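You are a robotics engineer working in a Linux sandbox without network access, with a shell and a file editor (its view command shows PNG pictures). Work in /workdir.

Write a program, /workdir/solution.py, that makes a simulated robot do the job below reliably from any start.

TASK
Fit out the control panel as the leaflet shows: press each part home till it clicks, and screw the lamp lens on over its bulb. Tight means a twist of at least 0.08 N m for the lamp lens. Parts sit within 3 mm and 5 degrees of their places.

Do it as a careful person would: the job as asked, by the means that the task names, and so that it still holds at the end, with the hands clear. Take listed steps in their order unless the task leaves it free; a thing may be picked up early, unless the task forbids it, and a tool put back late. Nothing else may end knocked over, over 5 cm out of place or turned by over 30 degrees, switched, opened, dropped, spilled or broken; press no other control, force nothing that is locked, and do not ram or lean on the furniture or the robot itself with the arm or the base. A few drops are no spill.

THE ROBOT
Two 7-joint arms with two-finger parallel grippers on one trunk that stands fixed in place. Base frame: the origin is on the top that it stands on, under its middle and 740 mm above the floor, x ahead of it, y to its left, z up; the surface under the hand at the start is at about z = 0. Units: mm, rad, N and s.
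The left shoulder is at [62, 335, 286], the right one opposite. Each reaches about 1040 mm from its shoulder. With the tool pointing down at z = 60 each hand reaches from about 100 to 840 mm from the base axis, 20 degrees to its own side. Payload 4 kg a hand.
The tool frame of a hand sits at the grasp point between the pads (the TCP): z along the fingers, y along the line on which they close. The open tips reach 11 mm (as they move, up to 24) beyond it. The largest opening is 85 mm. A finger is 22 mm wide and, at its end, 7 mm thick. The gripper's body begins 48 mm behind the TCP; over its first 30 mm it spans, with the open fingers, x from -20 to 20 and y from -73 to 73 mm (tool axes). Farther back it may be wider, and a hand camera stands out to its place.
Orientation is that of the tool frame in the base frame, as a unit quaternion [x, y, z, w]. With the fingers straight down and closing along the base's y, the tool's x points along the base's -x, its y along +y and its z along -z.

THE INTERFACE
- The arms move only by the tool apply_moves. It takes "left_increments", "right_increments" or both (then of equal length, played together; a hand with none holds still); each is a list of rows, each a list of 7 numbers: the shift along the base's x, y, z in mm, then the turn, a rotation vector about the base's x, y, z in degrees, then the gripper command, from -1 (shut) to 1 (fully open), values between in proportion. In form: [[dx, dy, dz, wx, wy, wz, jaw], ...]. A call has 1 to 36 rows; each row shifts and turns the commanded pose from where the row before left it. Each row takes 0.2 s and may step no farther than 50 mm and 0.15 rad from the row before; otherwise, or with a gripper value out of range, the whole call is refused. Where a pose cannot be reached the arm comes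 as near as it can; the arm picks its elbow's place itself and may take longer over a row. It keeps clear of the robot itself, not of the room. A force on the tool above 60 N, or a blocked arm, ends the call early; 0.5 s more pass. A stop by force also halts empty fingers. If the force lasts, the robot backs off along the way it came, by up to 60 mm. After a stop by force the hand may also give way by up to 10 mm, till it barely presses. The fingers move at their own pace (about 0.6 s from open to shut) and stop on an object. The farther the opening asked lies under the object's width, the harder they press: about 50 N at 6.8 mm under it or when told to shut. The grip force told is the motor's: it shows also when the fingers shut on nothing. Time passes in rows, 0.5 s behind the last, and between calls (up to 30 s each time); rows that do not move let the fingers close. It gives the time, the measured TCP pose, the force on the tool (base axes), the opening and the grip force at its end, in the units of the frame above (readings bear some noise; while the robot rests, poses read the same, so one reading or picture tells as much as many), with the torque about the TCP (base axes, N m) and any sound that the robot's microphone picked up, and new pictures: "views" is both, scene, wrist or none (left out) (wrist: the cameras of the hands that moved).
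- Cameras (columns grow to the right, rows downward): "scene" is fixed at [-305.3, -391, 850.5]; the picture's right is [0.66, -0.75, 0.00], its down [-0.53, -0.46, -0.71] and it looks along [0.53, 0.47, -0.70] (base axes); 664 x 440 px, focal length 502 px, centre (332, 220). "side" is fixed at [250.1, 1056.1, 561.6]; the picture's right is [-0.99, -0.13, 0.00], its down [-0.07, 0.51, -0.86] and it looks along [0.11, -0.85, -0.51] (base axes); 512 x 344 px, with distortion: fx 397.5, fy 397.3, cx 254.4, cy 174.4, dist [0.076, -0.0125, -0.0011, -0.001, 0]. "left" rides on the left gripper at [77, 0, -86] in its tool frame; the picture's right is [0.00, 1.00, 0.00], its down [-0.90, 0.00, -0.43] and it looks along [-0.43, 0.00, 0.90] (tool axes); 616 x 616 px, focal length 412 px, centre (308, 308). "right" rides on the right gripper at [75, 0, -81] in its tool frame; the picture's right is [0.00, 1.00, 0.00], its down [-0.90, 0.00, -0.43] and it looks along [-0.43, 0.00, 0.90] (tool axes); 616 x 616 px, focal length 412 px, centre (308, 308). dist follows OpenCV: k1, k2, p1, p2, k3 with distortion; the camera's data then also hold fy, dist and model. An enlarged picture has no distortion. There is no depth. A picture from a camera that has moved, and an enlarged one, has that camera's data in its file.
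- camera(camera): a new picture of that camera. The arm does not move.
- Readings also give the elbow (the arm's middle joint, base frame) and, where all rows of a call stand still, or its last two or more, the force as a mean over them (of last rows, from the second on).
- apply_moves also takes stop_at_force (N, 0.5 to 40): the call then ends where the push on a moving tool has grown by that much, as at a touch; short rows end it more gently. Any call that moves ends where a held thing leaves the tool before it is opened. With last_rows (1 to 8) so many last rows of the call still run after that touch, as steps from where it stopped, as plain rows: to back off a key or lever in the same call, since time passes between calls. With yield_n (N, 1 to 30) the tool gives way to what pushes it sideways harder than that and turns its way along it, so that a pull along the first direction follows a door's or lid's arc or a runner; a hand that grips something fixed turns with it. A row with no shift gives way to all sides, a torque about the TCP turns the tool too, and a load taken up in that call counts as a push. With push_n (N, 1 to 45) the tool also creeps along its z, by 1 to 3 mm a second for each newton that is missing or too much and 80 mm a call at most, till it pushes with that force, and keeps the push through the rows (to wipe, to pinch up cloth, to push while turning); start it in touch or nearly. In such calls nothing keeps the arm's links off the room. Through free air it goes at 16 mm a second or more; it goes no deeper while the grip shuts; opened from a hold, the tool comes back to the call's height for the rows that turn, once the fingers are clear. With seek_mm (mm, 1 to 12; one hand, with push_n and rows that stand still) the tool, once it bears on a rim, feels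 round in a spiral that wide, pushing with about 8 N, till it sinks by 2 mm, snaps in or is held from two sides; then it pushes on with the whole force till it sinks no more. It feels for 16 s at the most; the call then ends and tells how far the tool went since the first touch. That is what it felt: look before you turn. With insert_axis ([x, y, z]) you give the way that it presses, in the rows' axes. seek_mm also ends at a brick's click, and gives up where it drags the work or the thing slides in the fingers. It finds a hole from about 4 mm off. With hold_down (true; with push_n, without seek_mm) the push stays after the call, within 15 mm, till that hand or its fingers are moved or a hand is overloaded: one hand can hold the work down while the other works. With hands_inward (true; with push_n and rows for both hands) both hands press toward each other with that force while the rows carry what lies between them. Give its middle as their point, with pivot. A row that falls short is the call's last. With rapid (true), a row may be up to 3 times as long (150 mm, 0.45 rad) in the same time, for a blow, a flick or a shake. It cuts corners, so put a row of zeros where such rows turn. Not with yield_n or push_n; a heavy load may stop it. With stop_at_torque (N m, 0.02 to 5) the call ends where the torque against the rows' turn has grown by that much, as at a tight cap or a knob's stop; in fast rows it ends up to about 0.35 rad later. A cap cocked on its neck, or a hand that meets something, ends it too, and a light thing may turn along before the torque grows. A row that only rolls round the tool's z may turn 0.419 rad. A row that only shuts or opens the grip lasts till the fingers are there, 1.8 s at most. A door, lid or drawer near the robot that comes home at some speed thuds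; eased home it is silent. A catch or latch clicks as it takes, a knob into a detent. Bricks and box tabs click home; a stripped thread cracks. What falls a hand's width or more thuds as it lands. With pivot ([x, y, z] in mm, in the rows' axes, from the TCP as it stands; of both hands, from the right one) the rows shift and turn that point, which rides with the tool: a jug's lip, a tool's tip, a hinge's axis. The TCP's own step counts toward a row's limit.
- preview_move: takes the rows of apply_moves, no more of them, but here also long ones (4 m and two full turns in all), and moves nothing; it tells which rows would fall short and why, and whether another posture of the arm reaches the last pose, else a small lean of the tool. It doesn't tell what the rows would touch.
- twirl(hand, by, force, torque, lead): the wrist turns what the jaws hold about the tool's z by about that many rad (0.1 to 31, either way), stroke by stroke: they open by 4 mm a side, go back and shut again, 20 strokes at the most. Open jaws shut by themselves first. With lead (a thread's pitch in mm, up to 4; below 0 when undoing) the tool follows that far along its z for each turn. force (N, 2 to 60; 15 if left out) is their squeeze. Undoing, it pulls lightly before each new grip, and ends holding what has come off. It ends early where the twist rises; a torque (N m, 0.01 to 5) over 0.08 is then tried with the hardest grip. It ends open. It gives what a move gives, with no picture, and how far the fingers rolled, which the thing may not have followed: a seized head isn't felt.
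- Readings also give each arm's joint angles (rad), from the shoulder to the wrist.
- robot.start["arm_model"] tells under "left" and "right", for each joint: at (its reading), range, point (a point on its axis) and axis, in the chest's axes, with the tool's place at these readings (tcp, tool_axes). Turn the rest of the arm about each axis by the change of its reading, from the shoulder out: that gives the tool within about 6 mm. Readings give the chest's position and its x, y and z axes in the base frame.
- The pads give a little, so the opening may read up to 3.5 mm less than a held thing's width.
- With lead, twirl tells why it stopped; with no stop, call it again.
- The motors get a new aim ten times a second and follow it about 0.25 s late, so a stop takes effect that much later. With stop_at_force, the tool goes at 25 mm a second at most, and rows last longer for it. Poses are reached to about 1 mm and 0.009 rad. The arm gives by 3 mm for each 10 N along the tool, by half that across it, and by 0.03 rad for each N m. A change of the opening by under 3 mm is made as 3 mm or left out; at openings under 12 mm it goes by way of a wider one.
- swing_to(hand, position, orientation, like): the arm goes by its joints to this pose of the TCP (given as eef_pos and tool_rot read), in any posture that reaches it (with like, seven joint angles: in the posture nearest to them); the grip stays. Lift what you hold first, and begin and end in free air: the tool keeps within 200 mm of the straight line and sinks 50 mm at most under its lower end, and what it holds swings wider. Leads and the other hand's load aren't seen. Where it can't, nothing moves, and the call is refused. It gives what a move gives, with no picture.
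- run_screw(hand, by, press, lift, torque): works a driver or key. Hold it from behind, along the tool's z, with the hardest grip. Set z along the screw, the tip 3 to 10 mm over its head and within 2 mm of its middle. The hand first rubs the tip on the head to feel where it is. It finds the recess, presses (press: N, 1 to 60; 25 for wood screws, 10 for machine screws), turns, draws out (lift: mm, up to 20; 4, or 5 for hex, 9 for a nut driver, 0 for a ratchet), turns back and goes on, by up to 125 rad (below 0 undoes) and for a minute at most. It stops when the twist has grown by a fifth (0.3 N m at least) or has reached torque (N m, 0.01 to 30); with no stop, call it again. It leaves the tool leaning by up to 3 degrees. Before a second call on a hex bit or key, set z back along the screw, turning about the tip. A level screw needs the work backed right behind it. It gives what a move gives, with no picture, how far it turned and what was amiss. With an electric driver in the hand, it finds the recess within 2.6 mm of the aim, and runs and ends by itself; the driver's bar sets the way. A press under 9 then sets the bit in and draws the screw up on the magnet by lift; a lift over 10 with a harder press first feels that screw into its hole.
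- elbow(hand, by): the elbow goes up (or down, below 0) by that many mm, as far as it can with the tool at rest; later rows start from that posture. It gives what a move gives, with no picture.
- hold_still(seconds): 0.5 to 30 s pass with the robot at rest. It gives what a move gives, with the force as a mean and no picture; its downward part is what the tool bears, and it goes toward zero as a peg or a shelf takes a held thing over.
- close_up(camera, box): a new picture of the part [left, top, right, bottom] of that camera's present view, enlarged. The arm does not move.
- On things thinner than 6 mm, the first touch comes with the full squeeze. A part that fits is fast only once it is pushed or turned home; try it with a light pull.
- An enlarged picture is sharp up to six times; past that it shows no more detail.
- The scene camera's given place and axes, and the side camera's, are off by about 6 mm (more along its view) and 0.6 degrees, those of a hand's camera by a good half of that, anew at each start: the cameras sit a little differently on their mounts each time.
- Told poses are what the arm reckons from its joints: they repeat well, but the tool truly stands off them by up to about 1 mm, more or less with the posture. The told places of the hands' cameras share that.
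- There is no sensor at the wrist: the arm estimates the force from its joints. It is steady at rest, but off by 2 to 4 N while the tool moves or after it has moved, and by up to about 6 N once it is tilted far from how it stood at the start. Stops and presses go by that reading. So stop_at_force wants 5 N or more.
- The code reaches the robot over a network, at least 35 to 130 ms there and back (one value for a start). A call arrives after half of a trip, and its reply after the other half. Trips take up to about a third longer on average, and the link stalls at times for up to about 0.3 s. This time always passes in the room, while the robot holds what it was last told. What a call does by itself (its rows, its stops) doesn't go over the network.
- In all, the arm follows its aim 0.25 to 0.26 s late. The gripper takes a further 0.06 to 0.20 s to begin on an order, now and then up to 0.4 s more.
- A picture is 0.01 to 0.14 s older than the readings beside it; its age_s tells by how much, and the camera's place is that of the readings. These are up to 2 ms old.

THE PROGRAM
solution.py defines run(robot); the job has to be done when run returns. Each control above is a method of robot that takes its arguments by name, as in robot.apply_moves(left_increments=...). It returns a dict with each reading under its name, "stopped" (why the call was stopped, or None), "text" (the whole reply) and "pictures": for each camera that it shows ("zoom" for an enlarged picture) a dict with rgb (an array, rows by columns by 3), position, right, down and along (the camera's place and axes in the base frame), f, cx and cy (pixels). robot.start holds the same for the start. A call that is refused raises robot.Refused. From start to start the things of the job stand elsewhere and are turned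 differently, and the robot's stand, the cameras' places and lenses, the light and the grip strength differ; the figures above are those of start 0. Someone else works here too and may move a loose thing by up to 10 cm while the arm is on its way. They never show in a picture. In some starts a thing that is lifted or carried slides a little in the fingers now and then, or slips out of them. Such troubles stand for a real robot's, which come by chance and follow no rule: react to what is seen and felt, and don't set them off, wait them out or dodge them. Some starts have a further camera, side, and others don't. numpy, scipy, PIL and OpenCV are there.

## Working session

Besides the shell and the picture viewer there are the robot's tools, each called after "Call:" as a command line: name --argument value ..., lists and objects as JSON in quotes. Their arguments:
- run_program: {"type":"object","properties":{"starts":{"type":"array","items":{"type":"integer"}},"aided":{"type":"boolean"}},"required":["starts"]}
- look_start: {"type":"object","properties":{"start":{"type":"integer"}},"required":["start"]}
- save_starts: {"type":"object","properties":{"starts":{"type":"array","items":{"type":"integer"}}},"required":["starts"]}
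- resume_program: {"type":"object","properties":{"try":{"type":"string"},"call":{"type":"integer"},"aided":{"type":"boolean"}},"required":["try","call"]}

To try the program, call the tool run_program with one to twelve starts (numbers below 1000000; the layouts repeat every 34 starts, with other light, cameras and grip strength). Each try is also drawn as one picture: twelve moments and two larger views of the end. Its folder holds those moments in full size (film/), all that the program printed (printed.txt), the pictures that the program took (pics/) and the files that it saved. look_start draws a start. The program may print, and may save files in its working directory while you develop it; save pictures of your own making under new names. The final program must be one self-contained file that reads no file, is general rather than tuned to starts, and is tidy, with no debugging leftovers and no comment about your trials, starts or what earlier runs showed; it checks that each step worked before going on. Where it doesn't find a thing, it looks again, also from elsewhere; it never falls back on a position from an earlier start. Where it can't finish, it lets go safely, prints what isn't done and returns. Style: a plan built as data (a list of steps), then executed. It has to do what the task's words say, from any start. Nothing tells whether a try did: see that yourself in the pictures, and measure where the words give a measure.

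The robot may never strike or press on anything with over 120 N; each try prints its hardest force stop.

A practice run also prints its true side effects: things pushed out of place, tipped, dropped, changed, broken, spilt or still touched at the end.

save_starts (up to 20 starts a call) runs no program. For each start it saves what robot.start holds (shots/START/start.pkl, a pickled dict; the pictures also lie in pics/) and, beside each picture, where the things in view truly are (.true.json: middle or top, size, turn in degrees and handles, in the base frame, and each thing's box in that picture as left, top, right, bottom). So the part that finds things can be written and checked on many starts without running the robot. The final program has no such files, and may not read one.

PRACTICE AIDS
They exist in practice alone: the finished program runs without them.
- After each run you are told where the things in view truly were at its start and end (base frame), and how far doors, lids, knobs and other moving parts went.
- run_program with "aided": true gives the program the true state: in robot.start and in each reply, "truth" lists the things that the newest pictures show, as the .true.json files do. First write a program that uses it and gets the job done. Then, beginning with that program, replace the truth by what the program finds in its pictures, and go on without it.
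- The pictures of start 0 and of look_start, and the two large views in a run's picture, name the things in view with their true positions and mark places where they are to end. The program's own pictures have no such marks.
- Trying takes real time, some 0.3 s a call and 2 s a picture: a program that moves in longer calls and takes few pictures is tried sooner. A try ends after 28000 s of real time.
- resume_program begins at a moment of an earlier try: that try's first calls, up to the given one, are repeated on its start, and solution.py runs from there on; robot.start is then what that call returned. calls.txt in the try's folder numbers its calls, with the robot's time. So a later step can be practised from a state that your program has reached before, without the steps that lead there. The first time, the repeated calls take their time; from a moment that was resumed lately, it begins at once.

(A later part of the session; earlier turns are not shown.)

```bash
cd /workdir && sed -n 28,66p src/60_rig.py; cat src/10_geometry.py src/20_shapes.py; cat dbg.py tail.py rep.py mk.sh
```

```text
    """Evenly spaced poses along a straight move, without its start."""
    way = end[:3, 3] - start[:3, 3]
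    spin = Rotation.from_matrix(end[:3, :3] @ start[:3, :3].T).as_rotvec()
    count = max(1, math.ceil(max(np.linalg.norm(way) / step, np.linalg.norm(spin) / twist)))
    return [pose(Rotation.from_rotvec(spin * k / count).as_matrix() @ start[:3, :3], start[:3, 3] + way * k / count)
            for k in range(1, count + 1)]


def alike(A, B, mm, degrees):
    return np.linalg.norm(A[:3, 3] - B[:3, 3]) < mm and turn_between(A, B) < degrees


class Rig:
    """The robot's readings, and moves that keep clear of the room and of the other arm."""

    def __init__(self, robot, room):
        self.robot, self.room, self.reading = robot, room, robot.start
        chest = pose(np.array(robot.start["chest axes"]).T, robot.start["chest position"])
        self.arms = {hand: Arm(robot.start["arm_model"][hand], chest) for hand in HANDS}
        self.columns = np.array([rod(arm.shoulder * [1, 1, 0], arm.shoulder * [1, 1, 0.7], 56) for arm in self.arms.values()]
                                + [block(arm.shoulder - 15 * Z, (116, 124, 150), 56) for arm in self.arms.values()])
        self.jaw = {hand: OPEN for hand in HANDS}
        self.loads, self.exits, self.barred, self.clicks = {}, {}, [], 0

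    def call(self, control, **arguments):
        try:
            self.reading = getattr(self.robot, control)(**arguments)
        except self.robot.Refused as refusal:
            raise Refusal(f"{control} was refused: {refusal}") from None
        self.clicks += any(sound in str(self.reading.get("heard")) for sound in ("snap", "click"))
        for hand, part in self.loads.items():
            part.pose = self.tool(hand) @ inverse(part.grip["pose"])
        return self.reading

    def holds(self, hand):
        """Whether the fingers still stand on the part that they took."""
        return hand in self.loads and self.width(hand) > max(0.6 * self.loads[hand].grip["width"], self.loads[hand].grip["width"] - 9)

    def check_loads(self):
import collections
import contextlib
import itertools
import math

import cv2
import numpy as np
from scipy.sparse.csgraph import dijkstra
from scipy.spatial import ConvexHull
from scipy.spatial.transform import Rotation

X, Y, Z = np.eye(3)
RANDOM = np.random.default_rng(0)


def unit(v):
    v = np.asarray(v, float)
    return v / (np.linalg.norm(v, axis=-1, keepdims=True) + 1e-12)


def turn(axis, degrees):
    return Rotation.from_rotvec(unit(axis) * math.radians(degrees)).as_matrix()


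def pose(rotation=None, position=(0, 0, 0)):
    T = np.eye(4)
    if rotation is not None:
        T[:3, :3] = rotation
    T[:3, 3] = position
    return T


def shift(x=0.0, y=0.0, z=0.0):
    return pose(None, (x, y, z))


def inverse(T):
    return pose(T[:3, :3].T, -T[:3, :3].T @ T[:3, 3])


def apply(T, points):
    return np.asarray(points, float) @ T[:3, :3].T + T[:3, 3]


def poses_of(rotations, positions):
    T = np.tile(np.eye(4), (len(rotations), 1, 1))
    T[:, :3, :3], T[:, :3, 3] = rotations, positions
    return T


def about(point, rotation):
    """The pose that turns about a point."""
    return pose(rotation, point - rotation @ point)


def nudge(step):
    """The pose of a small step: a shift in mm, then a rotation vector in rad."""
    return pose(Rotation.from_rotvec(step[3:6]).as_matrix(), step[:3])


def step_of(T):
    return np.r_[T[:3, 3], Rotation.from_matrix(T[:3, :3]).as_rotvec()]


def angle_between(a, b):
    return math.degrees(math.acos(np.clip(unit(a) @ unit(b), -1, 1)))


def turn_between(A, B):
    """By how many degrees poses differ in attitude."""
    return np.degrees(np.arccos(np.clip(((A[..., :3, :3] * B[..., :3, :3]).sum((-1, -2)) - 1) / 2, -1, 1)))


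def raised(T, height):
    return shift(z=height) @ T


def backed(T, distance):
    return T @ shift(z=-distance)


def frame(z, y):
    """Axes with the given z, and y as near to the given one as it can be."""
    z = unit(z)
    x = unit(np.cross(y, z))
    return np.column_stack([x, np.cross(z, x), z])


def grid_of(*ranges):
    return np.stack(np.meshgrid(*ranges, indexing="ij"), -1)


def sphere_points(count):
    k = np.arange(count) + 0.5
    z = 1 - 2 * k / count
    r, a = np.sqrt(1 - z * z), k * math.pi * (3 - math.sqrt(5))
    return np.column_stack([r * np.cos(a), r * np.sin(a), z])


CORNERS = np.array(list(itertools.product((-1.0, 1.0), repeat=3)))
FACINGS = unit([d for d in itertools.product((-1.0, 0.0, 1.0), repeat=3) if any(d)])
def block(middle, size, radius=0.0, axes=None):
    """A rounded box for clearance checks: middle, three axes, half sizes of the core, radius."""
    axes = np.eye(3) if axes is None else axes
    return np.r_[middle, axes.T.ravel(), np.maximum(np.array(size) / 2 - radius, 0), radius]


def rod(start, end, radius):
    """Rounded rods between points, in the form of blocks."""
    start, end = np.asarray(start, float), np.asarray(end, float)
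    z = unit(end - start)
    x = unit(np.cross(z, [0.48, 0.6, 0.64]))
    length = np.linalg.norm(end - start, axis=-1, keepdims=True)
    return np.concatenate([(start + end) / 2, x, np.cross(z, x), z, 0 * length, 0 * length, length / 2,
                           0 * length + radius], -1)


def placed(T, blocks):
    """Blocks carried by one pose or by a batch of poses."""
    R = T[..., None, :3, :3].swapaxes(-1, -2)
    moved = blocks[..., :12].reshape(*blocks.shape[:-1], 4, 3) @ R
    moved[..., 0, :] += T[..., None, :3, 3]
    lead = moved.shape[:-2]
    return np.concatenate([moved.reshape(*lead, 12), np.broadcast_to(blocks[..., 12:], (*lead, 4))], -1)


def extent(blocks):
    """Half sizes of the blocks along the base axes."""
    axes = np.abs(blocks[..., 3:12]).reshape(*blocks.shape[:-1], 3, 3)
    return (blocks[..., 12:15, None] * axes).sum(-2) + blocks[..., 15:]


def pair_gaps(a, b):
    """A close lower bound of the distance within each pair of blocks; below 0 they overlap."""
    A, B = a[:, 3:12].reshape(-1, 3, 3), b[:, 3:12].reshape(-1, 3, 3)

    def nearest(point, blocks, axes):
        local = np.einsum("nij,nj->ni", axes, point - blocks[:, :3])
        return blocks[:, :3] + np.einsum("nij,ni->nj", axes, np.clip(local, -blocks[:, 12:15], blocks[:, 12:15]))

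    on_b = nearest(a[:, :3], b, B)
    for _ in range(3):
        on_a = nearest(on_b, a, A)
        on_b = nearest(on_a, b, B)
    ways = np.concatenate([A, B, np.cross(A[:, :, None], B[:, None]).reshape(-1, 9, 3), (on_b - on_a)[:, None]], 1)
    length = np.linalg.norm(ways, axis=2)
    gap = (np.abs(ways @ (b[:, :3] - a[:, :3])[..., None]) - np.abs(ways @ A.swapaxes(1, 2)) @ a[:, 12:15, None]
           - np.abs(ways @ B.swapaxes(1, 2)) @ b[:, 12:15, None])[..., 0]
    return np.where(length > 1e-4, gap / np.maximum(length, 1e-4), -np.inf).max(1) - a[:, 15] - b[:, 15]


def clearance(moving, fixed, most):
    """For each set of moving blocks, its distance from the fixed blocks, up to most."""
    moving = moving.reshape(-1, *moving.shape[-2:])
    result = np.full(len(moving), float(most))
    low, high = moving[..., :3] - extent(moving) - most, moving[..., :3] + extent(moving) + most
    fixed_low, fixed_high = fixed[:, :3] - extent(fixed), fixed[:, :3] + extent(fixed)
    near = np.flatnonzero(((fixed_high > low.min((0, 1))) & (fixed_low < high.max((0, 1)))).all(1))
    touching = np.ones((*moving.shape[:2], len(near)), bool)
    for k in range(3):
        touching &= (high[..., k, None] > fixed_low[near, k]) & (low[..., k, None] < fixed_high[near, k])
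    i, j, k = np.nonzero(touching)
    for s in range(0, len(i), 20000):
        part = slice(s, s + 20000)
        np.minimum.at(result, i[part], pair_gaps(moving[i[part], j[part]], fixed[near[k[part]]]))
    return result


def tip_reach(opening):
    """How far the fingertips reach beyond the TCP; they travel on an arc."""
    return math.sqrt(57.5 ** 2 - (opening / 2 - 5.7) ** 2) - 33.0


def gripper_blocks(opening):
    """The gripper in its tool frame. The first two blocks are the pads."""
    face, tip = opening / 2, tip_reach(opening)
    swing = math.atan2(37.0, 44.0) - math.asin((face - 5.7) / 57.5)
    knuckle = np.array([30.6, -83.5]) + turn(Z, math.degrees(swing))[:2, :2] @ [31.5, -6.1]
    inner, outer = (face + 7.5, tip - 44.5), (face + 25.5, tip - 51.0)
    links = [((face + 9.5, tip - 24), inner, 16, 10), (inner, outer, 16, 14), (outer, knuckle, 28, 13),
             (knuckle, (30.6, -83.5), 22, 14), (inner, (13.2, -77.5), 39, 12)]
    blocks = [block((0, s * (face + 3.75), tip - 18.75), (22, 7.5, 37.5)) for s in (-1, 1)]
    for s, (start, end, width, thickness) in itertools.product((-1, 1), links):
        start, end = np.array([0, s * start[0], start[1]]), np.array([0, s * end[0], end[1]])
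        size = (width, thickness, np.linalg.norm(end - start) + thickness)
        blocks.append(block((start + end) / 2, size, 4.5, frame(end - start, np.cross(end - start, X))))
    return np.array(blocks + [block((0, 0, -85), (62, 78, 44), 8), block((0, 0, -130), (84, 84, 80), 24),
                              block((-36, 0, -117), (30, 40, 48), 2), block((66, 0, -102), (48, 40, 44), 4),
                              block((54, 0, -162), (46, 98, 40), 10)])


OPEN = 85.0
TRUNK = np.array([rod((0, 0, -40), (0, 0, 45), 50), block((-16, 0, 97), (166, 58, 26), 5),
                  rod((-3, 0, 100), (-80, 0, 1000), 22)])
exec(open('/workdir/devlib.py').read());exec(open('/workdir/fake.py').read())
import os
def at(run,call):
    while not os.path.exists(f'/workdir/runs/{run}/ck/{call}.pkl'): call-=1
    st,jaw,exits,barred,*rd=pickle.load(open(f'/workdir/runs/{run}/ck/{call}.pkl','rb'))
    r=Fake(int(run.split('start')[1])%34);w=Work(r);restore_state(w.bench,st);w.rig.jaw=jaw
    if rd: w.rig.reading=r.r=dict(r.r,**rd[0])
    for p in w.bench.parts:
        if p.hand: w.rig.loads[p.hand]=p
    return w
def part_of(w,kind): return w.bench.loose(kind)[0]


# ---- dev tail ----
import pickle, time, traceback, os, functools
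np.set_printoptions(legacy="1.25", precision=2, suppress=True, linewidth=220)
LOGF = open('log.txt', 'w', buffering=1)
_print = print
def log(*a): _print(*a, file=LOGF)
NT = [0]
def print(*a):
    NT[0] += 1; log('!!!', *a)
    if a[0].startswith(('Not done', 'The panel')): _print(a[0][:400], '| troubles', NT[0] - 1, 'calls', NCALL[0])
_call = Rig.call
NCALL = [0]; TRUTH = {}; NV = [0]; WORK = []
NAME={'porcelain fuse':'fuse','link plug':'link plug','blue relay':'relay','brake timer':'timer','pilot bulb':'bulb','lamp lens':'lens','green button head':'green button','black button head':'black button','red button head':'red button'}
def call(self, control, **k):
    try: r = _call(self, control, **k)
    except Trouble as e:
        log('  REFUSED', control, k.get('hand'), np.array(k.get('like', 0)), str(e)[-80:]); raise
    NCALL[0] += 1
    if NCALL[0] > 1400: raise SystemExit('call cap')
    if control != 'hold_still' or r.get('heard'):
        h = k.get('hand') or ('left' if 'left_increments' in k else 'right')
        rows = np.array(k.get(h + '_increments', np.zeros((0, 7))))
        extra = {a: b for a, b in k.items() if 'increments' not in a and a not in ('hand', 'like', 'position', 'orientation', 'insert_axis')}
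        want = ''
        if len(rows): want = f'd{rows[:, :3].sum(0).round(1)} n{len(rows)} jaw{(rows[-1, 6] + 1) * 42.6:.0f}'
        log(f"  [{NCALL[0]} {r['clock']:.0f}s] {control[:5]} {h} {want} {extra or ''} -> {self.tool(h)[:3, 3].round(1)} F{self.force(h).round(0)} w{self.width(h):.1f}/{r[h + '_finger_force']:.0f} {(r['stopped'] or '')[:110].replace('the force on the tool changed by as much as was asked', 'TOUCH')} {[(a, r[a]) for a in r if a not in self.robot.start and a != 'truth' and 'allow a turn' not in a and 'mean force' not in a and 'stopped' not in a] or ''}")
    if any('out of reach' in a for a in r): log('   JOINTS', self.joints('left'), self.joints('right'))
    checkpoint(self)
    return r
def checkpoint(rig):
    if WORK: pickle.dump((state_of(WORK[0].bench), rig.jaw, rig.exits, rig.barred, {k: v for k, v in rig.reading.items() if k not in ('pictures', 'truth', 'text')}), open(f'ck/{NCALL[0]}.pkl', 'wb'))
Rig.call = call
_look = Eyes.look
def look(self, hand, spot=None, radius=0.0):
    cu = self.rig.robot.close_up
    class Spy:
        def __getattr__(s, n): return getattr(rob, n)
        def close_up(s, **k): r = cu(**k); TRUTH['now'] = r.get('truth') or []; return r
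    rob = self.rig.robot; self.rig.robot = Spy()
    try: v = _look(self, hand, spot, radius)
    finally: self.rig.robot = rob
    NCALL[0] += 1; NV[0] += 1; v.number = NV[0]; v.truth = TRUTH['now']
    c = v.sharp
    pickle.dump(dict(rgb=cv2.imencode('.png', c.rgb)[1], told=v.told, f=c.f, centre=c.centre, hand=hand, distance=v.f / v.scale, robot=self.rig.own_blocks(), tools={h: self.rig.tool(h) for h in HANDS}, state=state_of(self.bench), spot=spot, truth=v.truth, call=NCALL[0]), open(f'v{NV[0]:03d}.pkl', 'wb'))
    log(f'  view {NV[0]} {hand} {None if spot is None else spot.round()}')
    return v
Eyes.look = look
def truth_of(part):
    c = apply(part.pose, (part.model.low + part.model.high) / 2)
    o = [t for t in TRUTH.get('now', []) if NAME.get(t['name']) == part.kind]
    if not o: return ''
    t = min(o, key=lambda t: np.linalg.norm(c - t['centre']))
    return f"TRUTH off {(c - t['centre']).round(1)} tilt {angle_between(part.pose[:3, 2], Z):.0f}/{t['tilt']}"
def state_of(b):
    return dict(panel=b.panel and b.panel.pose, mounts=b.mounts, casts=b.casts, furniture=[(f.kind, f.pose) for f in b.furniture], parts=[(p.kind, p.pose, p.seat, p.hand, p.grip) for p in b.parts], leads=b.leads)
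def overlay(view, items):
    im = view.sharp.rgb.copy()
    for model, T in items:
        p, _ = outline(model, T, view); uv = view.sharp.project(apply(T, p))[0]
        for q in uv: cv2.circle(im, (int(q[0] * 8), int(q[1] * 8)), 7, (255, 0, 255), -1, cv2.LINE_AA, 3)
    return im
LAST = {}
_trust = Bench.trust
def trust(model, T, share, views):
    t = _trust(model, T, share, views); LAST.update(trust=t, share=share, T=T, views=views, model=model); LAST.setdefault('all', []).append((t, share, model, T)); return t
Bench.trust = staticmethod(trust)
def wrap(name, cls=None):
    cls = cls or Work; f = getattr(cls, name)
    @functools.wraps(f)
    def g(self, part, *a, **k):
        old = part.pose; LAST.pop('trust', None); r = 'RAISED'
        if name in ('pick_up', 'pass_over', 'put_down', 'tamp', 'drag', 'make_room'): log(f' > {name} {part.kind} {part.middle.round()} {part.hand}')
        try: r = f(self, part, *a, **k); return r
        finally:
            if name in ('inspect', 'inspect_held', 'sits') and 'trust' in LAST:
                vs = LAST['views']; T = LAST['T']
                log(f"  {name} {part.kind} v{[v.number for v in vs]} trust {LAST['trust']:.2f} share {LAST['share']:.2f} moved {(apply(T, part.model.middle) - apply(old, part.model.middle)).round(1)} turned {turn_between(old, tidied(part.kind, T, old)):.1f} {truth_of(part)} {'' if r is None else r if isinstance(r, str) else round(r, 1)}")
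                for v in vs: cv2.imwrite(f'o{v.number:03d}.jpg', overlay(v, [(part.model, T)])[..., ::-1])
            if name == 'grasp': log(f"  grasp {part.kind} {a[0]} w{a[1]['width']:.0f} merit {a[1]['merit']:.2f} fits {a[1]['fits']} slant {slant_of(self.rig.tool(a[0])):.0f} {r}")
            if name == 'aim' and not isinstance(r, str): log(f"  aim {part.kind} shift {(r[:3, 3] - a[0][:3, 3]).round(1)} tool {(r @ part.grip['pose'])[:3, 3].round(1)} slant {slant_of(part.grip['pose']):.0f}")
    setattr(cls, name, g)
for _n in ('inspect', 'inspect_held', 'sits', 'pick_up', 'pass_over', 'put_down', 'tamp', 'grasp', 'aim', 'drag', 'make_room'): wrap(_n)
_fp = Bench.find_parts
def find_parts(self, views):
    old = list(self.parts); LAST['all'] = []; t0 = time.process_time(); _fp(self, views)
    tr = lambda p: max([e[0] for e in LAST['all'] if e[3] is p.pose] or [0])
    log(f'  find_parts v{views[0].number}-{views[-1].number} {time.process_time() - t0:.0f}s', '; '.join(f'{p.kind} {p.middle.round()} {tr(p):.2f}' for p in self.parts if p not in old), 'MISSING', [k for k in SEATS if self.missing(k)])
Bench.find_parts = find_parts
_lose = Bench.lose
def lose(self, part): log('  LOSE', part.kind, part.middle.round()); _lose(self, part)
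Bench.lose = lose
_carry = carry_out
def carry_out(work, step):
    log(f'===== {step.name} cpu {time.process_time():.0f} call {NCALL[0]}')
    try: return _carry(work, step)
    except Exception: log(traceback.format_exc()); raise
os.makedirs('ck', exist_ok=True)
RESUME = None
_init = Work.__init__
def init(w, robot):
    if RESUME:
        src, call = RESUME; now = robot.start; robot.start = pickle.load(open(f'/workdir/runs/{src}/start.pkl', 'rb'))
    pickle.dump(dict(robot.start), open('start.pkl', 'wb'))
    _init(w, robot); b = w.bench; WORK.append(w)
    if RESUME:
        c = call
        while not os.path.exists(f'/workdir/runs/{src}/ck/{c}.pkl'): c -= 1
        st, w.rig.jaw, w.rig.exits, w.rig.barred, *_ = pickle.load(open(f'/workdir/runs/{src}/ck/{c}.pkl', 'rb')); w.rig.reading = now; NCALL[0] = call
        b.panel = Thing('panel', b.panel_model, st['panel']); b.mounts = st['mounts']; b.casts = st['casts']; b.leads = st['leads']
        b.furniture = [Thing(k, Model(so, 500), t) for (k, t), so in zip(st['furniture'], (leaflet_solids(), holder_solids(140), holder_solids(124)))]
        for k, T, seat, hand, grip in st['parts']:
            p = Thing(k, b.models[k], T); p.seat, p.hand, p.grip = seat, hand, grip; b.parts.append(p)
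            if hand: w.rig.loads[hand] = p
Work.__init__ = init
_plan = plan
def plan():
    steps = _plan()
    if RESUME:
        b = WORK[0].bench; done = {(p.kind, p.seat) for p in b.parts}
        steps = [s for s in steps[1:] if s.arguments[:2] not in done]
    return steps
"""rep.py RUNPREFIX: troubles per try"""
import sys,glob,re,itertools
for f in sorted(glob.glob(f'/workdir/runs/{sys.argv[1]}*/log.txt')):
    L=open(f).read().split('\n');print('--',f.split('/')[3],'views',sum(l.startswith('  view') for l in L),[l for l in L if l.startswith('=====')][-1].split('cpu')[-1],
      'pass',sum(' > pass' in l for l in L),'put',sum(' > put' in l for l in L),'drag',sum(' > drag' in l for l in L),'tamp',sum(' > tamp' in l for l in L),'heard',{k:sum(k in l for l in L) for k in ('thud',"'pop")if any(k in l for l in L)})
    T=[(i+1,l[4:150]) for i,l in enumerate(L) if l.startswith('!!!') and 'fitted out' not in l]
    for k,g in itertools.groupby(T,key=lambda t:t[1]):
        g=list(g);print('   ',g[0][0],f'x{len(g)}' if len(g)>1 else '',k)
    for i,l in enumerate(L):
        if 'out of reach, app' in l: print('   ',i+1,'SHORT',l[l.index('(row'):][:90] if '(row' in l else l[-90:])
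        if 'passed its limit' in l: print('   ',i+1,'FORCE',l[:170])
#!/bin/bash
# mk.sh [extra files]: build solution.py
cd /workdir; python3 - "$@" <<'P'
import glob,sys
open('solution.py','w').write('\n\n'.join(open(f).read().strip('\n')+'\n' for f in sorted(glob.glob('src/*.py'))+sys.argv[1:]))
P
python3 -m py_compile solution.py; wc -l solution.py
```

```bash
cd /workdir && cat src/40_models.py; cat dry.py; ls runs; ls runs/018*
```

```text
class Solid:
    """A convex piece of one material. A crease is two ends and the two faces' normals."""

    def __init__(self, corners, material, creases=(), rounding=0.0, crisp=True):
        self.corners, self.material, self.crisp = np.asarray(corners, float), material, crisp
        self.creases = np.array(creases, float).reshape(-1, 4, 3)
        self.low, self.high = self.corners.min(0), self.corners.max(0)
        self.block = block((self.low + self.high) / 2, self.high - self.low, rounding)
        self.hull = ConvexHull(self.corners)
        facings = np.unique(self.hull.equations[:, :3].round(6) + 0.0, axis=0)
        self.facings = facings if len(facings) < 36 else FACINGS
        self.reach = (self.corners @ self.facings.T).max(0)

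    def entry(self, eye, rays, shrink=0.0):
        """How far along each ray the solid begins; infinite where the ray misses it."""
        rate = rays @ self.facings.T
        rate[np.abs(rate) < 1e-9] = 1e-9
        t = (self.reach - shrink - self.facings @ eye) / rate
        near = np.where(rate < 0, t, -np.inf).max(1)
        far = np.where(rate > 0, t, np.inf).min(1)
        return np.where((near < far) & (near > 0), near, np.inf)

    def contains(self, points, margin=0.0):
        return (points @ self.hull.equations[:, :3].T + self.hull.equations[:, 3] < margin).all(1)

    def surface(self, count, rng):
        """Evenly spread points on the solid, and its normals there."""
        corners = self.corners[self.hull.simplices]
        area = np.linalg.norm(np.cross(corners[:, 1] - corners[:, 0], corners[:, 2] - corners[:, 0]), axis=1)
        faces = rng.choice(len(area), 3 * count + 40, p=area / area.sum())
        pool = (corners[faces] * rng.dirichlet(np.ones(3), len(faces))[..., None]).sum(1)
        spaced = pool + 0.3 * math.sqrt(self.hull.area / count) * self.hull.equations[faces, :3]
        chosen, distance = [], np.full(len(pool), np.inf)
        for _ in range(count):
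            chosen.append(distance.argmax())
            distance = np.minimum(distance, ((spaced - spaced[chosen[-1]]) ** 2).sum(1))
        return pool[chosen], self.hull.equations[faces[chosen], :3]


def box(material, x, y, z, size, rounding=0.0, crisp=True):
    """A box with its underside's middle at x, y, z."""
    half = np.array(size, float) / 2
    middle = np.array([x, y, z + half[2]])
    octant = unit([[1, 0, 0], [0, 1, 0], [0, 0, 1], [2, 1, 0], [1, 2, 0], [0, 2, 1], [0, 1, 2],
                   [1, 0, 2], [2, 0, 1], [1, 1, 1]]) if rounding else np.zeros((1, 3))
    corners = (CORNERS[:, None] * (half - rounding + rounding * octant)).reshape(-1, 3)
    creases = []
    for (a, b, c), s, t in itertools.product(((X, Y, Z), (Y, Z, X), (Z, X, Y)), (-1, 1), (-1, 1)):
        edge = middle + (s * a + t * b) * (half - 0.29 * rounding)
        creases.append([edge - c * (half - rounding), edge + c * (half - rounding), s * a, t * b])
    return Solid(middle + corners, material, creases if min(size) > 1.2 and rounding < 2.1 else (), rounding, crisp)


def lathe(material, x, y, profile, rims=(), sides=32):
    """A round solid from (radius, z) pairs; rims are the profile's points that show as creases."""
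    a = np.arange(sides) * 2 * math.pi / sides
    out = np.column_stack([np.cos(a), np.sin(a), 0 * a])
    rings = [out * r + [x, y, z] for r, z in profile]
    creases = []
    for k in rims:
        face = -Z if k == 0 else Z
        creases += [[rings[k][i - 1], rings[k][i], unit(out[i - 1] + out[i]), face] for i in range(sides)]
    rounding = 0.4 * min(2 * max(r for r, _ in profile), profile[-1][1] - profile[0][1])
    return Solid(np.vstack(rings), material, creases, rounding)


def disc(material, x, y, z, radius, height):
    return lathe(material, x, y, [(radius, z), (radius, z + height)], rims=(0, 1) if height > 1.2 else ())


def pin(x, y, radius, length):
    return lathe("metal", x, y, [(0.3 * radius, -length), (radius, 1.4 * radius - length), (radius, 0)], sides=12)


def contour(solids, eye, ahead, count=0, spacing=0.0):
    """Points on the edges that show from the eye, by count or spacing; the edges' directions; the length per point."""
    axes, segments, owners = frame(ahead, [0.48, 0.6, 0.64]), [], []
    for k, solid in enumerate(solids):
        local = (solid.corners - eye) @ axes
        ring = solid.corners[cv2.convexHull((1e3 * local[:, :2] / local[:, 2:]).astype(np.float32), returnPoints=False)[:, 0]]
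        facing = (unit(eye - solid.creases[:, :1]) * solid.creases[:, 2:]).sum(2).min(1) > 0.15
        segments += [np.stack([ring, np.roll(ring, -1, 0)], 1), solid.creases[facing, :2]]
        owners += [k if solid.crisp else -1] * (len(ring) + facing.sum())
    starts, ends = np.vstack(segments).swapaxes(0, 1)
    length = np.linalg.norm(np.cross(ends - starts, unit(starts - eye)), axis=1) * (np.array(owners) >= 0) + 1e-9
    run = np.r_[0, np.cumsum(length)]
    count = count or int(run[-1] / spacing) + 1
    places = (np.arange(count) + 0.5) * run[-1] / count
    i = np.searchsorted(run, places) - 1
    points = starts[i] + ((places - run[i]) / length[i])[:, None] * (ends - starts)[i]
    owners, shown, near = np.array(owners)[i], np.ones(count, bool), 1 - 0.4 / np.linalg.norm(points - eye, axis=1)
    for k, solid in enumerate(solids):
        shown &= (owners == k) | (solid.entry(eye, points - eye, 0.02) > near)
    return points, unit(ends - starts)[i], shown * run[-1] / count


class Model:
    """A rigid thing made of solids, with points on its faces and edges by which a pose is judged."""

    DIRECTIONS = sphere_points(150).astype(np.float32)

    def __init__(self, solids, count=0, upright=False):
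        self.solids, self.upright = solids, upright
        self.corners = np.vstack([s.corners for s in solids])
        self.low, self.high = self.corners.min(0), self.corners.max(0)
        body = np.vstack([s.corners for s in solids if s.material == solids[0].material])
        self.middle, self.size = (body.min(0) + body.max(0)) / 2, np.ptp(body, axis=0)
        self.radius = np.linalg.norm(self.corners - self.middle, axis=1).max()
        self.blocks = np.array([s.block for s in solids if (s.high - s.low).min() > 0.5])
        if count:
            self.spread(count)

    def spread(self, count):
        rng, total, samples = np.random.default_rng(1), sum(s.hull.area for s in self.solids), []
        for k, solid in enumerate(self.solids):
            number = max(8, round(count * solid.hull.area / total))
            points, normals = solid.surface(number, rng)
            bare = ~np.any([s.contains(points + 0.02 * normals) for s in self.solids], axis=0)
            area = solid.hull.area / number * (2.5 if solid.hull.area < 0.08 * total and count < 500 else 1)
            samples += [(*p, *n, area, k) for p, n in zip(points[bare], normals[bare])]
        samples = np.array(samples, np.float32)
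        self.points, self.normals, self.areas, owners = samples[:, :3], samples[:, 3:6], samples[:, 6], samples[:, 7]
        self.materials = np.array([MATERIALS.index(self.solids[int(k)].material) for k in owners], np.int32)
        eyes = self.middle + 8 * self.radius * self.DIRECTIONS
        self.shown = np.tile(self.areas, (len(eyes), 1))
        for k, solid in enumerate(self.solids):
            for shown, eye in zip(self.shown, eyes):
                shown[(owners != k) & (solid.entry(eye, self.points - eye, 0.01) < 1)] = 0
        edges = zip(*(contour(self.solids, eye, self.middle - eye, count // 2) for eye in eyes))
        self.edges, self.tangents, self.lengths = (np.array(e, np.float32) for e in edges)


LEAFLET_TOP = np.array([148.0, 0.0, 265.0])
RELAY_HOLES = list(itertools.product((-8, 8), (-5.5, 5.5)))
TIMER_HOLES = [(-10, -11), (-10, 11), (12, 0)]
PLUG_HOLES = [(0, -12), (0, 0), (0, 12)]
SEATS = {
    "link plug": [(68, -48, 24), (68, -118, 24)],
    "fuse": [(68, 125, 26), (68, 73, 26), (68, 21, 26)],
    "timer": [(-10, -84, 26)],
    "relay": [(-10, 125, 26), (-10, 69, 26), (-10, 13, 26)],
    "bulb": [(-76, 122, 38.8)],
    "lens": [(-76, 122, 28)],
    "green button": [(-76, 42, 30)],
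    "black button": [(-76, -38, 30)],
    "red button": [(-76, -118, 30)],
}


def panel_solids():
    """The panel, with the origin under its middle and the bar of buttons toward -x."""
    solids = [box("grey", 0, 0, 0, (226, 319, 4), crisp=False), box("dark", -83, 0, 15.5, (62, 320, 10.8), 1),
              box("white", -105, 0, 26.3, (18, 312, 0.05)), box("grey", 24, 0, 4, (9.6, 300, 14)),
              box("white", -10, 0, 4, (33.3, 300, 3.8))]
    for s in (-1, 1):
        solids += [box("grey", s * 112, 0, 0, (2.7, 320, 15.5)), box("grey", 0, s * 158.7, 0, (226.6, 2.7, 15.5))]
        for x in (-90, 90):
            solids += [box("grey", x, s * 171, 0, (26, 24, 3)), disc("metal", x, s * 172.5, 3, 7.2, 8)]
    for kind, material, size, holes, radius in (("relay", "dark", (46, 28), RELAY_HOLES, 2.9),
                                                ("timer", "dark", (50, 48), TIMER_HOLES, 3.4),
                                                ("link plug", "green", (18, 42), PLUG_HOLES, 2.7),
                                                ("fuse", "white", (70, 30), [], 0)):
        for x, y, z in SEATS[kind]:
            solids.append(box(material, x, y, 4, (*size, z - 4)))
            solids += [disc("dark", x + dx, y + dy, z, radius, 0.05) for dx, dy in holes]
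    solids += [box("dark", x + dx, y, z, (12.6, 5, 0.05)) for x, y, z in SEATS["fuse"] for dx in (-17, 17)]
    for x, y, _ in SEATS["green button"] + SEATS["black button"] + SEATS["red button"]:
        solids += [disc("metal", x, y, 26.3, 16, 3.7), lathe("white", x, y, [(5, 30), (5, 36.8), (3.4, 38.3)])]
    x, y, z = SEATS["bulb"][0]
    return solids + [disc("metal", x, y, 26.3, 16, 1.7), disc("dark", x, y, 28, 10, z - 28), disc("dark", x, y, z, 5.9, 0.05)]


def part_solids():
    """The parts as they stand when fitted, with the origin in the middle of the face that they sit on."""
    button = [(13.5, 0), (13.5, 14.8), (12, 16.2)]
    return {
        "link plug": [box("green", 0, 0, 0, (14, 38, 19), 0.8)] + [pin(x, y, 1.2, 8.8) for x, y in PLUG_HOLES]
        + [disc("metal", x, y, 19, 2.4, 0.4) for x, y in PLUG_HOLES],
        "fuse": [box("porcelain", 0, 0, 0, (54, 24, 11), 2), box("porcelain", 0, 0, 11, (44, 18, 17), 3),
                 box("maroon", 0, 0, 28, (18, 7, 0.2))] + [box("brass", x, 0, -10.5, (9, 2.7, 10.5)) for x in (-17, 17)],
        "timer": [box("beige", 0, 0, 0, (44, 44, 45.5), 1.5), box("dial", 0, 0, 45.5, (40, 40, 0.1)),
                  disc("dark", 2.3, 0, 45.5, 10.6, 4), box("maroon", -22, 0, 30, (0.2, 36, 12))]
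        + [pin(x, y, 1.7, 9.3) for x, y in TIMER_HOLES],
        "relay": [box("blue", 0, 0, 5, (28, 22, 31), 1.3), box("dark", 0, 0, 0, (28, 22, 5)),
                  box("orange", 0, 0, 36, (12, 8, 0.1))]
        + [pin(x, y, 1.5, 8.2) for x, y in RELAY_HOLES],
        "bulb": [lathe("white", 0, 0, [(7, 0), (7, 10.8), (5.5, 14), (3, 15.4)], rims=(0,)),
                 lathe("metal", 0, 0, [(3, -9), (4.5, -7), (4.5, 0)])],
        "lens": [lathe("orange", 0, 0, [(14.5, 0), (14.5, 27.8), (13, 31.8), (7, 34.7), (1, 35.2)], rims=(0,))],
        "green button": [lathe("green", 0, 0, button, rims=(1,)), disc("green", 0, 0, -0.05, 6.5, 0.05)],
        "black button": [lathe("dark", 0, 0, button, rims=(1,)), disc("dark", 0, 0, -0.05, 6.5, 0.05)],
        "red button": [lathe("red", 0, 0, [(19.5, 8.8), (20, 9.3), (20, 17.6), (16, 20.8), (10, 23), (1, 24)], rims=(0,)),
                       lathe("red", 0, 0, [(11.4, 0), (11.4, 8.8)], rims=(0,)), disc("red", 0, 0, -0.05, 6.5, 0.05)],
    }


def holder_solids(depth):
    return [box("pine", 0, 0, 0, (depth, 160, 18))]


def leaflet_solids():
    """A sheet that leans back over a base, with the middle of its foot at the origin."""
    sheet = [(x + dx, y, z) for x, z in ((0, 0), (LEAFLET_TOP[0], LEAFLET_TOP[2])) for y in (-210, 210) for dx in (0, 2)]
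    sheet, axes = Solid(sheet, "paper"), frame(LEAFLET_TOP, Y)
    sheet.block = block(LEAFLET_TOP / 2 + 17 * axes[:, 0], (40, 432, np.linalg.norm(LEAFLET_TOP) + 12), 0, axes)
    return [sheet, box("paper", 97, 0, 0, (192, 420, 1))]
"""dry.py S [run/call]: whole job on a kinematic stand-in with vision stubbed out; logs to dry/S/log.txt"""
import sys,os,pickle,glob
S=int(sys.argv[1]);os.makedirs(f'/workdir/dry/{S}',exist_ok=True);os.chdir(f'/workdir/dry/{S}')
for _f in sorted(glob.glob('/workdir/src/*.py'))+['/workdir/tail.py','/workdir/fake.py']: exec(compile(open(_f).read(),_f,'exec'))
checkpoint=lambda rig:None
class Dry(Fake):
    held={}
    def apply_moves(s,**k):
        s.r=dict(s.r,heard=None,stopped=None);super().apply_moves(**k);w=WORK[0]
        for h in HANDS:
            if h+'_increments' not in k: continue
            if k[h+'_increments'][-1][6]>-1: s.held.pop(h,None)
            elif h not in s.held and GRASP: s.held[h]=GRASP.pop()
            if h in s.held: s.r[h+'_grip_width']=s.held[h]
        if 'push_n' in k: s.r['heard']='snap'
        return s.r
    def twirl(s,hand,**k):
        s.held.pop(hand,None);s.r=dict(s.r,stopped='twist',**{'fingers rolled':18,hand+'_grip_width':43});return s.r
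    def swing_to(s,*a,**k): s.r=dict(s.r,heard=None,stopped=None);return super().swing_to(*a,**k)
    def hold_still(s,seconds): s.r=dict(s.r,heard=None,stopped=None);return s.r
GRASP=[];_g=Work.grasp
def grasp(self,part,hand,grip,outer): GRASP[:]=[float(grip['width'])];return _g(self,part,hand,grip,outer)
Work.grasp=grasp
class V:
    number=0
    def __init__(s,T): s.eye=T[:3,3]
Eyes.look=lambda self,hand,*a:V(self.rig.tool(hand))
def _insp(self,part,views): part.pose=self.bench.settled(part,part.pose,part.middle+200*Z)
Work.inspect=_insp
Work.inspect_held=lambda self,part,views:None
Work.aim=lambda self,part,home:home
Work.sits=lambda self,part,hand:0
Eyes.search=lambda self,kinds:None
def survey(w):
    B=w.bench
    if len(sys.argv)>2: st=pickle.load(open('/workdir/'+sys.argv[2],'rb'));st=st[0] if isinstance(st,tuple) else st;P,F,parts=st['panel'],st['furniture'],[p[:2] for p in st['parts']]
    else: P,_,_,F,parts=pickle.load(open(f'/workdir/found_{S}.pkl','rb'))
    B.panel=Thing('panel',B.panel_model,P)
    B.furniture=[Thing(k,Model(so),t) for (k,t),so in zip(F,(leaflet_solids(),holder_solids(140),holder_solids(124)))]
    B.parts=[Thing(k,B.models[k],tidied(k,T)) for k,T in parts]
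    if 'HOOK' in os.environ: exec(open('/workdir/'+os.environ['HOOK']).read(),globals(),dict(B=B,w=w))
Work.survey=survey
r=Dry(S);run(r);_print(S,'sim',round(r.r['clock']),'calls',NCALL[0],'cpu',round(time.process_time()))
002_start1
004_start0
005_start0
006_start0
007_start0
008_start0
009_start0
009_start1
009_start12
009_start14
009_start16
009_start18
009_start24
009_start28
009_start5
009_start6
009_start7
009_start9
010_start0
011_start0
012_start0
012_start28
012_start5
013_start0
014_start22
015_start0
015_start22
016_start0
016_start22
017_start0
017_start1
017_start22
017_start5
018_start1
018_start2
018_start3
018_start4
018_start6
018_start7
runs/018_start1:
calls.txt
ck
film
film.png
log.txt
o036.jpg
o037.jpg
o038.jpg
o039.jpg
o040.jpg
o041.jpg
o042.jpg
o043.jpg
o044.jpg
o045.jpg
o046.jpg
o047.jpg
o048.jpg
o049.jpg
o050.jpg
o051.jpg
o052.jpg
o053.jpg
o054.jpg
o055.jpg
o056.jpg
o057.jpg
o058.jpg
o059.jpg
o060.jpg
o061.jpg
o062.jpg
o063.jpg
o064.jpg
o065.jpg
o066.jpg
o067.jpg
o068.jpg
o069.jpg
o070.jpg
o071.jpg
o072.jpg
o073.jpg
o074.jpg
o075.jpg
o076.jpg
o077.jpg
o078.jpg
o079.jpg
o080.jpg
o081.jpg
o082.jpg
o083.jpg
o084.jpg
o085.jpg
o086.jpg
o087.jpg
o088.jpg
o089.jpg
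o090.jpg
o091.jpg
o092.jpg
o093.jpg
o094.jpg
o095.jpg
pics
printed.txt
solution.py
start.pkl
v001.pkl
v002.pkl
v003.pkl
v004.pkl
v005.pkl
v006.pkl
v007.pkl
v008.pkl
v009.pkl
v010.pkl
v011.pkl
v012.pkl
v013.pkl
v014.pkl
v015.pkl
v016.pkl
v017.pkl
v018.pkl
v019.pkl
v020.pkl
v021.pkl
v022.pkl
v023.pkl
v024.pkl
v025.pkl
v026.pkl
v027.pkl
v028.pkl
v029.pkl
v030.pkl
v031.pkl
v032.pkl
v033.pkl
v034.pkl
v035.pkl
v036.pkl
v037.pkl
v038.pkl
v039.pkl
v040.pkl
v041.pkl
v042.pkl
v043.pkl
v044.pkl
v045.pkl
v046.pkl
v047.pkl
v048.pkl
v049.pkl
v050.pkl
v051.pkl
v052.pkl
v053.pkl
v054.pkl
v055.pkl
v056.pkl
v057.pkl
v058.pkl
v059.pkl
v060.pkl
v061.pkl
v062.pkl
v063.pkl
v064.pkl
v065.pkl
v066.pkl
v067.pkl
v068.pkl
v069.pkl
v070.pkl
v071.pkl
v072.pkl
v073.pkl
v074.pkl
v075.pkl
v076.pkl
v077.pkl
v078.pkl
v079.pkl
v080.pkl
v081.pkl
v082.pkl
v083.pkl
v084.pkl
v085.pkl
v086.pkl
v087.pkl
v088.pkl
v089.pkl
v090.pkl
v091.pkl
v092.pkl
v093.pkl
v094.pkl
v095.pkl

runs/018_start2:
calls.txt
ck
film
film.png
log.txt
o019.jpg
o020.jpg
o021.jpg
o022.jpg
o023.jpg
o024.jpg
o025.jpg
o026.jpg
o027.jpg
o028.jpg
o029.jpg
o030.jpg
o031.jpg
o032.jpg
o033.jpg
o034.jpg
o035.jpg
o036.jpg
o037.jpg
o038.jpg
o039.jpg
o040.jpg
o041.jpg
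o042.jpg
o043.jpg
o044.jpg
o045.jpg
o046.jpg
o047.jpg
o048.jpg
o049.jpg
o050.jpg
o051.jpg
o052.jpg
o053.jpg
o054.jpg
o055.jpg
o056.jpg
o057.jpg
o058.jpg
o059.jpg
o060.jpg
o061.jpg
o062.jpg
o063.jpg
o064.jpg
o065.jpg
o066.jpg
o067.jpg
o068.jpg
o069.jpg
o070.jpg
o071.jpg
o072.jpg
pics
printed.txt
solution.py
start.pkl
v001.pkl
v002.pkl
v003.pkl
v004.pkl
v005.pkl
v006.pkl
v007.pkl
v008.pkl
v009.pkl
v010.pkl
v011.pkl
v012.pkl
v013.pkl
v014.pkl
v015.pkl
v016.pkl
v017.pkl
v018.pkl
v019.pkl
v020.pkl
v021.pkl
v022.pkl
v023.pkl
v024.pkl
v025.pkl
v026.pkl
v027.pkl
v028.pkl
v029.pkl
v030.pkl
v031.pkl
v032.pkl
v033.pkl
v034.pkl
v035.pkl
v036.pkl
v037.pkl
v038.pkl
v039.pkl
v040.pkl
v041.pkl
v042.pkl
v043.pkl
v044.pkl
v045.pkl
v046.pkl
v047.pkl
v048.pkl
v049.pkl
v050.pkl
v051.pkl
v052.pkl
v053.pkl
v054.pkl
v055.pkl
v056.pkl
v057.pkl
v058.pkl
v059.pkl
v060.pkl
v061.pkl
v062.pkl
v063.pkl
v064.pkl
v065.pkl
v066.pkl
v067.pkl
v068.pkl
v069.pkl
v070.pkl
v071.pkl
v072.pkl

runs/018_start3:
calls.txt
ck
film
film.png
log.txt
o019.jpg
o020.jpg
o021.jpg
o022.jpg
o023.jpg
o024.jpg
o025.jpg
o026.jpg
o027.jpg
o028.jpg
o029.jpg
o030.jpg
o031.jpg
o032.jpg
o033.jpg
o034.jpg
o035.jpg
o036.jpg
o037.jpg
o038.jpg
o039.jpg
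o040.jpg
o041.jpg
o042.jpg
o043.jpg
o044.jpg
o045.jpg
o046.jpg
o047.jpg
o048.jpg
o049.jpg
o050.jpg
o051.jpg
o052.jpg
o053.jpg
o054.jpg
o055.jpg
o056.jpg
o057.jpg
o058.jpg
o059.jpg
o060.jpg
o061.jpg
o062.jpg
o063.jpg
o064.jpg
o065.jpg
o066.jpg
o067.jpg
o068.jpg
o069.jpg
o070.jpg
o071.jpg
o072.jpg
o073.jpg
o074.jpg
o075.jpg
o076.jpg
o077.jpg
o078.jpg
o079.jpg
o080.jpg
o081.jpg
o082.jpg
o083.jpg
o084.jpg
o085.jpg
o086.jpg
o087.jpg
o088.jpg
o089.jpg
o090.jpg
o091.jpg
o092.jpg
o093.jpg
o094.jpg
o095.jpg
o096.jpg
o097.jpg
o098.jpg
o099.jpg
o100.jpg
o101.jpg
o102.jpg
o103.jpg
o104.jpg
o105.jpg
o106.jpg
o107.jpg
o108.jpg
o109.jpg
o110.jpg
o111.jpg
o112.jpg
o113.jpg
o114.jpg
o115.jpg
o116.jpg
o117.jpg
o118.jpg
pics
printed.txt
solution.py
start.pkl
v001.pkl
v002.pkl
v003.pkl
v004.pkl
v005.pkl
v006.pkl
v007.pkl
v008.pkl
v009.pkl
v010.pkl
v011.pkl
v012.pkl
v013.pkl
v014.pkl
v015.pkl
v016.pkl
v017.pkl
v018.pkl
v019.pkl
v020.pkl
v021.pkl
v022.pkl
v023.pkl
v024.pkl
v025.pkl
v026.pkl
v027.pkl
v028.pkl
v029.pkl
v030.pkl
v031.pkl
v032.pkl
v033.pkl
v034.pkl
v035.pkl
v036.pkl
v037.pkl
v038.pkl
v039.pkl
v040.pkl
v041.pkl
v042.pkl
v043.pkl
v044.pkl
v045.pkl
v046.pkl
v047.pkl
v048.pkl
v049.pkl
v050.pkl
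v051.pkl
v052.pkl
v053.pkl
v054.pkl
v055.pkl
v056.pkl
v057.pkl
v058.pkl
v059.pkl
v060.pkl
v061.pkl
v062.pkl
v063.pkl
v064.pkl
v065.pkl
v066.pkl
v067.pkl
v068.pkl
v069.pkl
v070.pkl
v071.pkl
v072.pkl
v073.pkl
v074.pkl
v075.pkl
v076.pkl
v077.pkl
v078.pkl
v079.pkl
v080.pkl
v081.pkl
v082.pkl
v083.pkl
v084.pkl
v085.pkl
v086.pkl
v087.pkl
v088.pkl
v089.pkl
v090.pkl
v091.pkl
v092.pkl
v093.pkl
v094.pkl
v095.pkl
v096.pkl
v097.pkl
v098.pkl
v099.pkl
v100.pkl
v101.pkl
v102.pkl
v103.pkl
v104.pkl
v105.pkl
v106.pkl
v107.pkl
v108.pkl
v109.pkl
v110.pkl
v111.pkl
v112.pkl
v113.pkl
v114.pkl
v115.pkl
v116.pkl
v117.pkl
v118.pkl

runs/018_start4:
calls.txt
ck
film
film.png
log.txt
o019.jpg
o020.jpg
o021.jpg
o022.jpg
o023.jpg
o024.jpg
o025.jpg
o026.jpg
o027.jpg
o028.jpg
o032.jpg
o033.jpg
o034.jpg
o035.jpg
o036.jpg
o037.jpg
o038.jpg
o039.jpg
o040.jpg
o041.jpg
o042.jpg
o043.jpg
o044.jpg
o045.jpg
o046.jpg
o047.jpg
o048.jpg
o049.jpg
o050.jpg
o051.jpg
o052.jpg
o053.jpg
o054.jpg
o055.jpg
o056.jpg
o057.jpg
o058.jpg
o059.jpg
o060.jpg
o061.jpg
o062.jpg
o063.jpg
o064.jpg
o065.jpg
o066.jpg
o067.jpg
o068.jpg
o069.jpg
o070.jpg
o071.jpg
o072.jpg
o073.jpg
o074.jpg
o075.jpg
pics
printed.txt
solution.py
start.pkl
v001.pkl
v002.pkl
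v003.pkl
v004.pkl
v005.pkl
v006.pkl
v007.pkl
v008.pkl
v009.pkl
v010.pkl
v011.pkl
v012.pkl
v013.pkl
v014.pkl
v015.pkl
v016.pkl
v017.pkl
v018.pkl
v019.pkl
v020.pkl
v021.pkl
v022.pkl
v023.pkl
v024.pkl
v025.pkl
v026.pkl
v027.pkl
v028.pkl
v029.pkl
v030.pkl
v031.pkl
v032.pkl
v033.pkl
v034.pkl
v035.pkl
v036.pkl
v037.pkl
v038.pkl
v039.pkl
v040.pkl
v041.pkl
v042.pkl
v043.pkl
v044.pkl
v045.pkl
v046.pkl
v047.pkl
v048.pkl
v049.pkl
v050.pkl
v051.pkl
v052.pkl
v053.pkl
v054.pkl
v055.pkl
v056.pkl
v057.pkl
v058.pkl
v059.pkl
v060.pkl
v061.pkl
v062.pkl
v063.pkl
v064.pkl
v065.pkl
v066.pkl
v067.pkl
v068.pkl
v069.pkl
v070.pkl
v071.pkl
v072.pkl
v073.pkl
v074.pkl
v075.pkl

runs/018_start6:
calls.txt
ck
film
film.png
log.txt
o018.jpg
o019.jpg
o020.jpg
o021.jpg
o022.jpg
o023.jpg
o024.jpg
o025.jpg
o026.jpg
o027.jpg
o028.jpg
o029.jpg
o030.jpg
o031.jpg
o032.jpg
o033.jpg
o034.jpg
o035.jpg
o036.jpg
o037.jpg
o038.jpg
o039.jpg
o040.jpg
o041.jpg
o042.jpg
o043.jpg
o044.jpg
o045.jpg
o046.jpg
o047.jpg
o048.jpg
o049.jpg
o050.jpg
o051.jpg
o052.jpg
o053.jpg
o054.jpg
o055.jpg
o056.jpg
o057.jpg
o058.jpg
pics
printed.txt
solution.py
start.pkl
v001.pkl
v002.pkl
v003.pkl
v004.pkl
v005.pkl
v006.pkl
v007.pkl
v008.pkl
v009.pkl
v010.pkl
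v011.pkl
v012.pkl
v013.pkl
v014.pkl
v015.pkl
v016.pkl
v017.pkl
v018.pkl
v019.pkl
v020.pkl
v021.pkl
v022.pkl
v023.pkl
v024.pkl
v025.pkl
v026.pkl
v027.pkl
v028.pkl
v029.pkl
v030.pkl
v031.pkl
v032.pkl
v033.pkl
v034.pkl
v035.pkl
v036.pkl
v037.pkl
v038.pkl
v039.pkl
v040.pkl
v041.pkl
v042.pkl
v043.pkl
v044.pkl
v045.pkl
v046.pkl
v047.pkl
v048.pkl
v049.pkl
v050.pkl
v051.pkl
v052.pkl
v053.pkl
v054.pkl
v055.pkl
v056.pkl
v057.pkl
v058.pkl

runs/018_start7:
calls.txt
ck
film
film.png
log.txt
o025.jpg
o026.jpg
o027.jpg
o028.jpg
o029.jpg
o030.jpg
o031.jpg
o032.jpg
o033.jpg
o034.jpg
o035.jpg
o036.jpg
o037.jpg
o038.jpg
o039.jpg
o040.jpg
o041.jpg
o042.jpg
o043.jpg
o044.jpg
o045.jpg
o046.jpg
o047.jpg
o048.jpg
o049.jpg
o050.jpg
o051.jpg
o052.jpg
o053.jpg
o054.jpg
o055.jpg
o056.jpg
o057.jpg
o058.jpg
o059.jpg
o060.jpg
o061.jpg
o062.jpg
o063.jpg
o064.jpg
o065.jpg
o066.jpg
o067.jpg
o068.jpg
o069.jpg
o070.jpg
o071.jpg
o072.jpg
o073.jpg
o074.jpg
o075.jpg
o076.jpg
o077.jpg
o078.jpg
o079.jpg
o080.jpg
o081.jpg
o082.jpg
o083.jpg
o084.jpg
o085.jpg
o086.jpg
o087.jpg
o088.jpg
o089.jpg
o090.jpg
o091.jpg
o092.jpg
o093.jpg
o094.jpg
o095.jpg
o096.jpg
o097.jpg
o098.jpg
o099.jpg
o100.jpg
o101.jpg
o102.jpg
o103.jpg
o104.jpg
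o105.jpg
o106.jpg
o107.jpg
o108.jpg
o109.jpg
o110.jpg
o111.jpg
o112.jpg
o113.jpg
o114.jpg
o115.jpg
o116.jpg
o117.jpg
o118.jpg
o119.jpg
o120.jpg
o121.jpg
o122.jpg
o123.jpg
o124.jpg
pics
printed.txt
solution.py
start.pkl
v001.pkl
v002.pkl
v003.pkl
v004.pkl
v005.pkl
v006.pkl
v007.pkl
v008.pkl
v009.pkl
v010.pkl
v011.pkl
v012.pkl
v013.pkl
v014.pkl
v015.pkl
v016.pkl
v017.pkl
v018.pkl
v019.pkl
v020.pkl
v021.pkl
v022.pkl
v023.pkl
v024.pkl
v025.pkl
v026.pkl
v027.pkl
v028.pkl
v029.pkl
v030.pkl
v031.pkl
v032.pkl
v033.pkl
v034.pkl
v035.pkl
v036.pkl
v037.pkl
v038.pkl
v039.pkl
v040.pkl
v041.pkl
v042.pkl
v043.pkl
v044.pkl
v045.pkl
v046.pkl
v047.pkl
v048.pkl
v049.pkl
v050.pkl
v051.pkl
v052.pkl
v053.pkl
v054.pkl
v055.pkl
v056.pkl
v057.pkl
v058.pkl
v059.pkl
v060.pkl
v061.pkl
v062.pkl
v063.pkl
v064.pkl
v065.pkl
v066.pkl
v067.pkl
v068.pkl
v069.pkl
v070.pkl
v071.pkl
v072.pkl
v073.pkl
v074.pkl
v075.pkl
v076.pkl
v077.pkl
v078.pkl
v079.pkl
v080.pkl
v081.pkl
v082.pkl
v083.pkl
v084.pkl
v085.pkl
v086.pkl
v087.pkl
v088.pkl
v089.pkl
v090.pkl
v091.pkl
v092.pkl
v093.pkl
v094.pkl
v095.pkl
v096.pkl
v097.pkl
v098.pkl
v099.pkl
v100.pkl
v101.pkl
v102.pkl
v103.pkl
v104.pkl
v105.pkl
v106.pkl
v107.pkl
v108.pkl
v109.pkl
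v110.pkl
v111.pkl
v112.pkl
v113.pkl
v114.pkl
v115.pkl
v116.pkl
v117.pkl
v118.pkl
v119.pkl
v120.pkl
v121.pkl
v122.pkl
v123.pkl
v124.pkl
```

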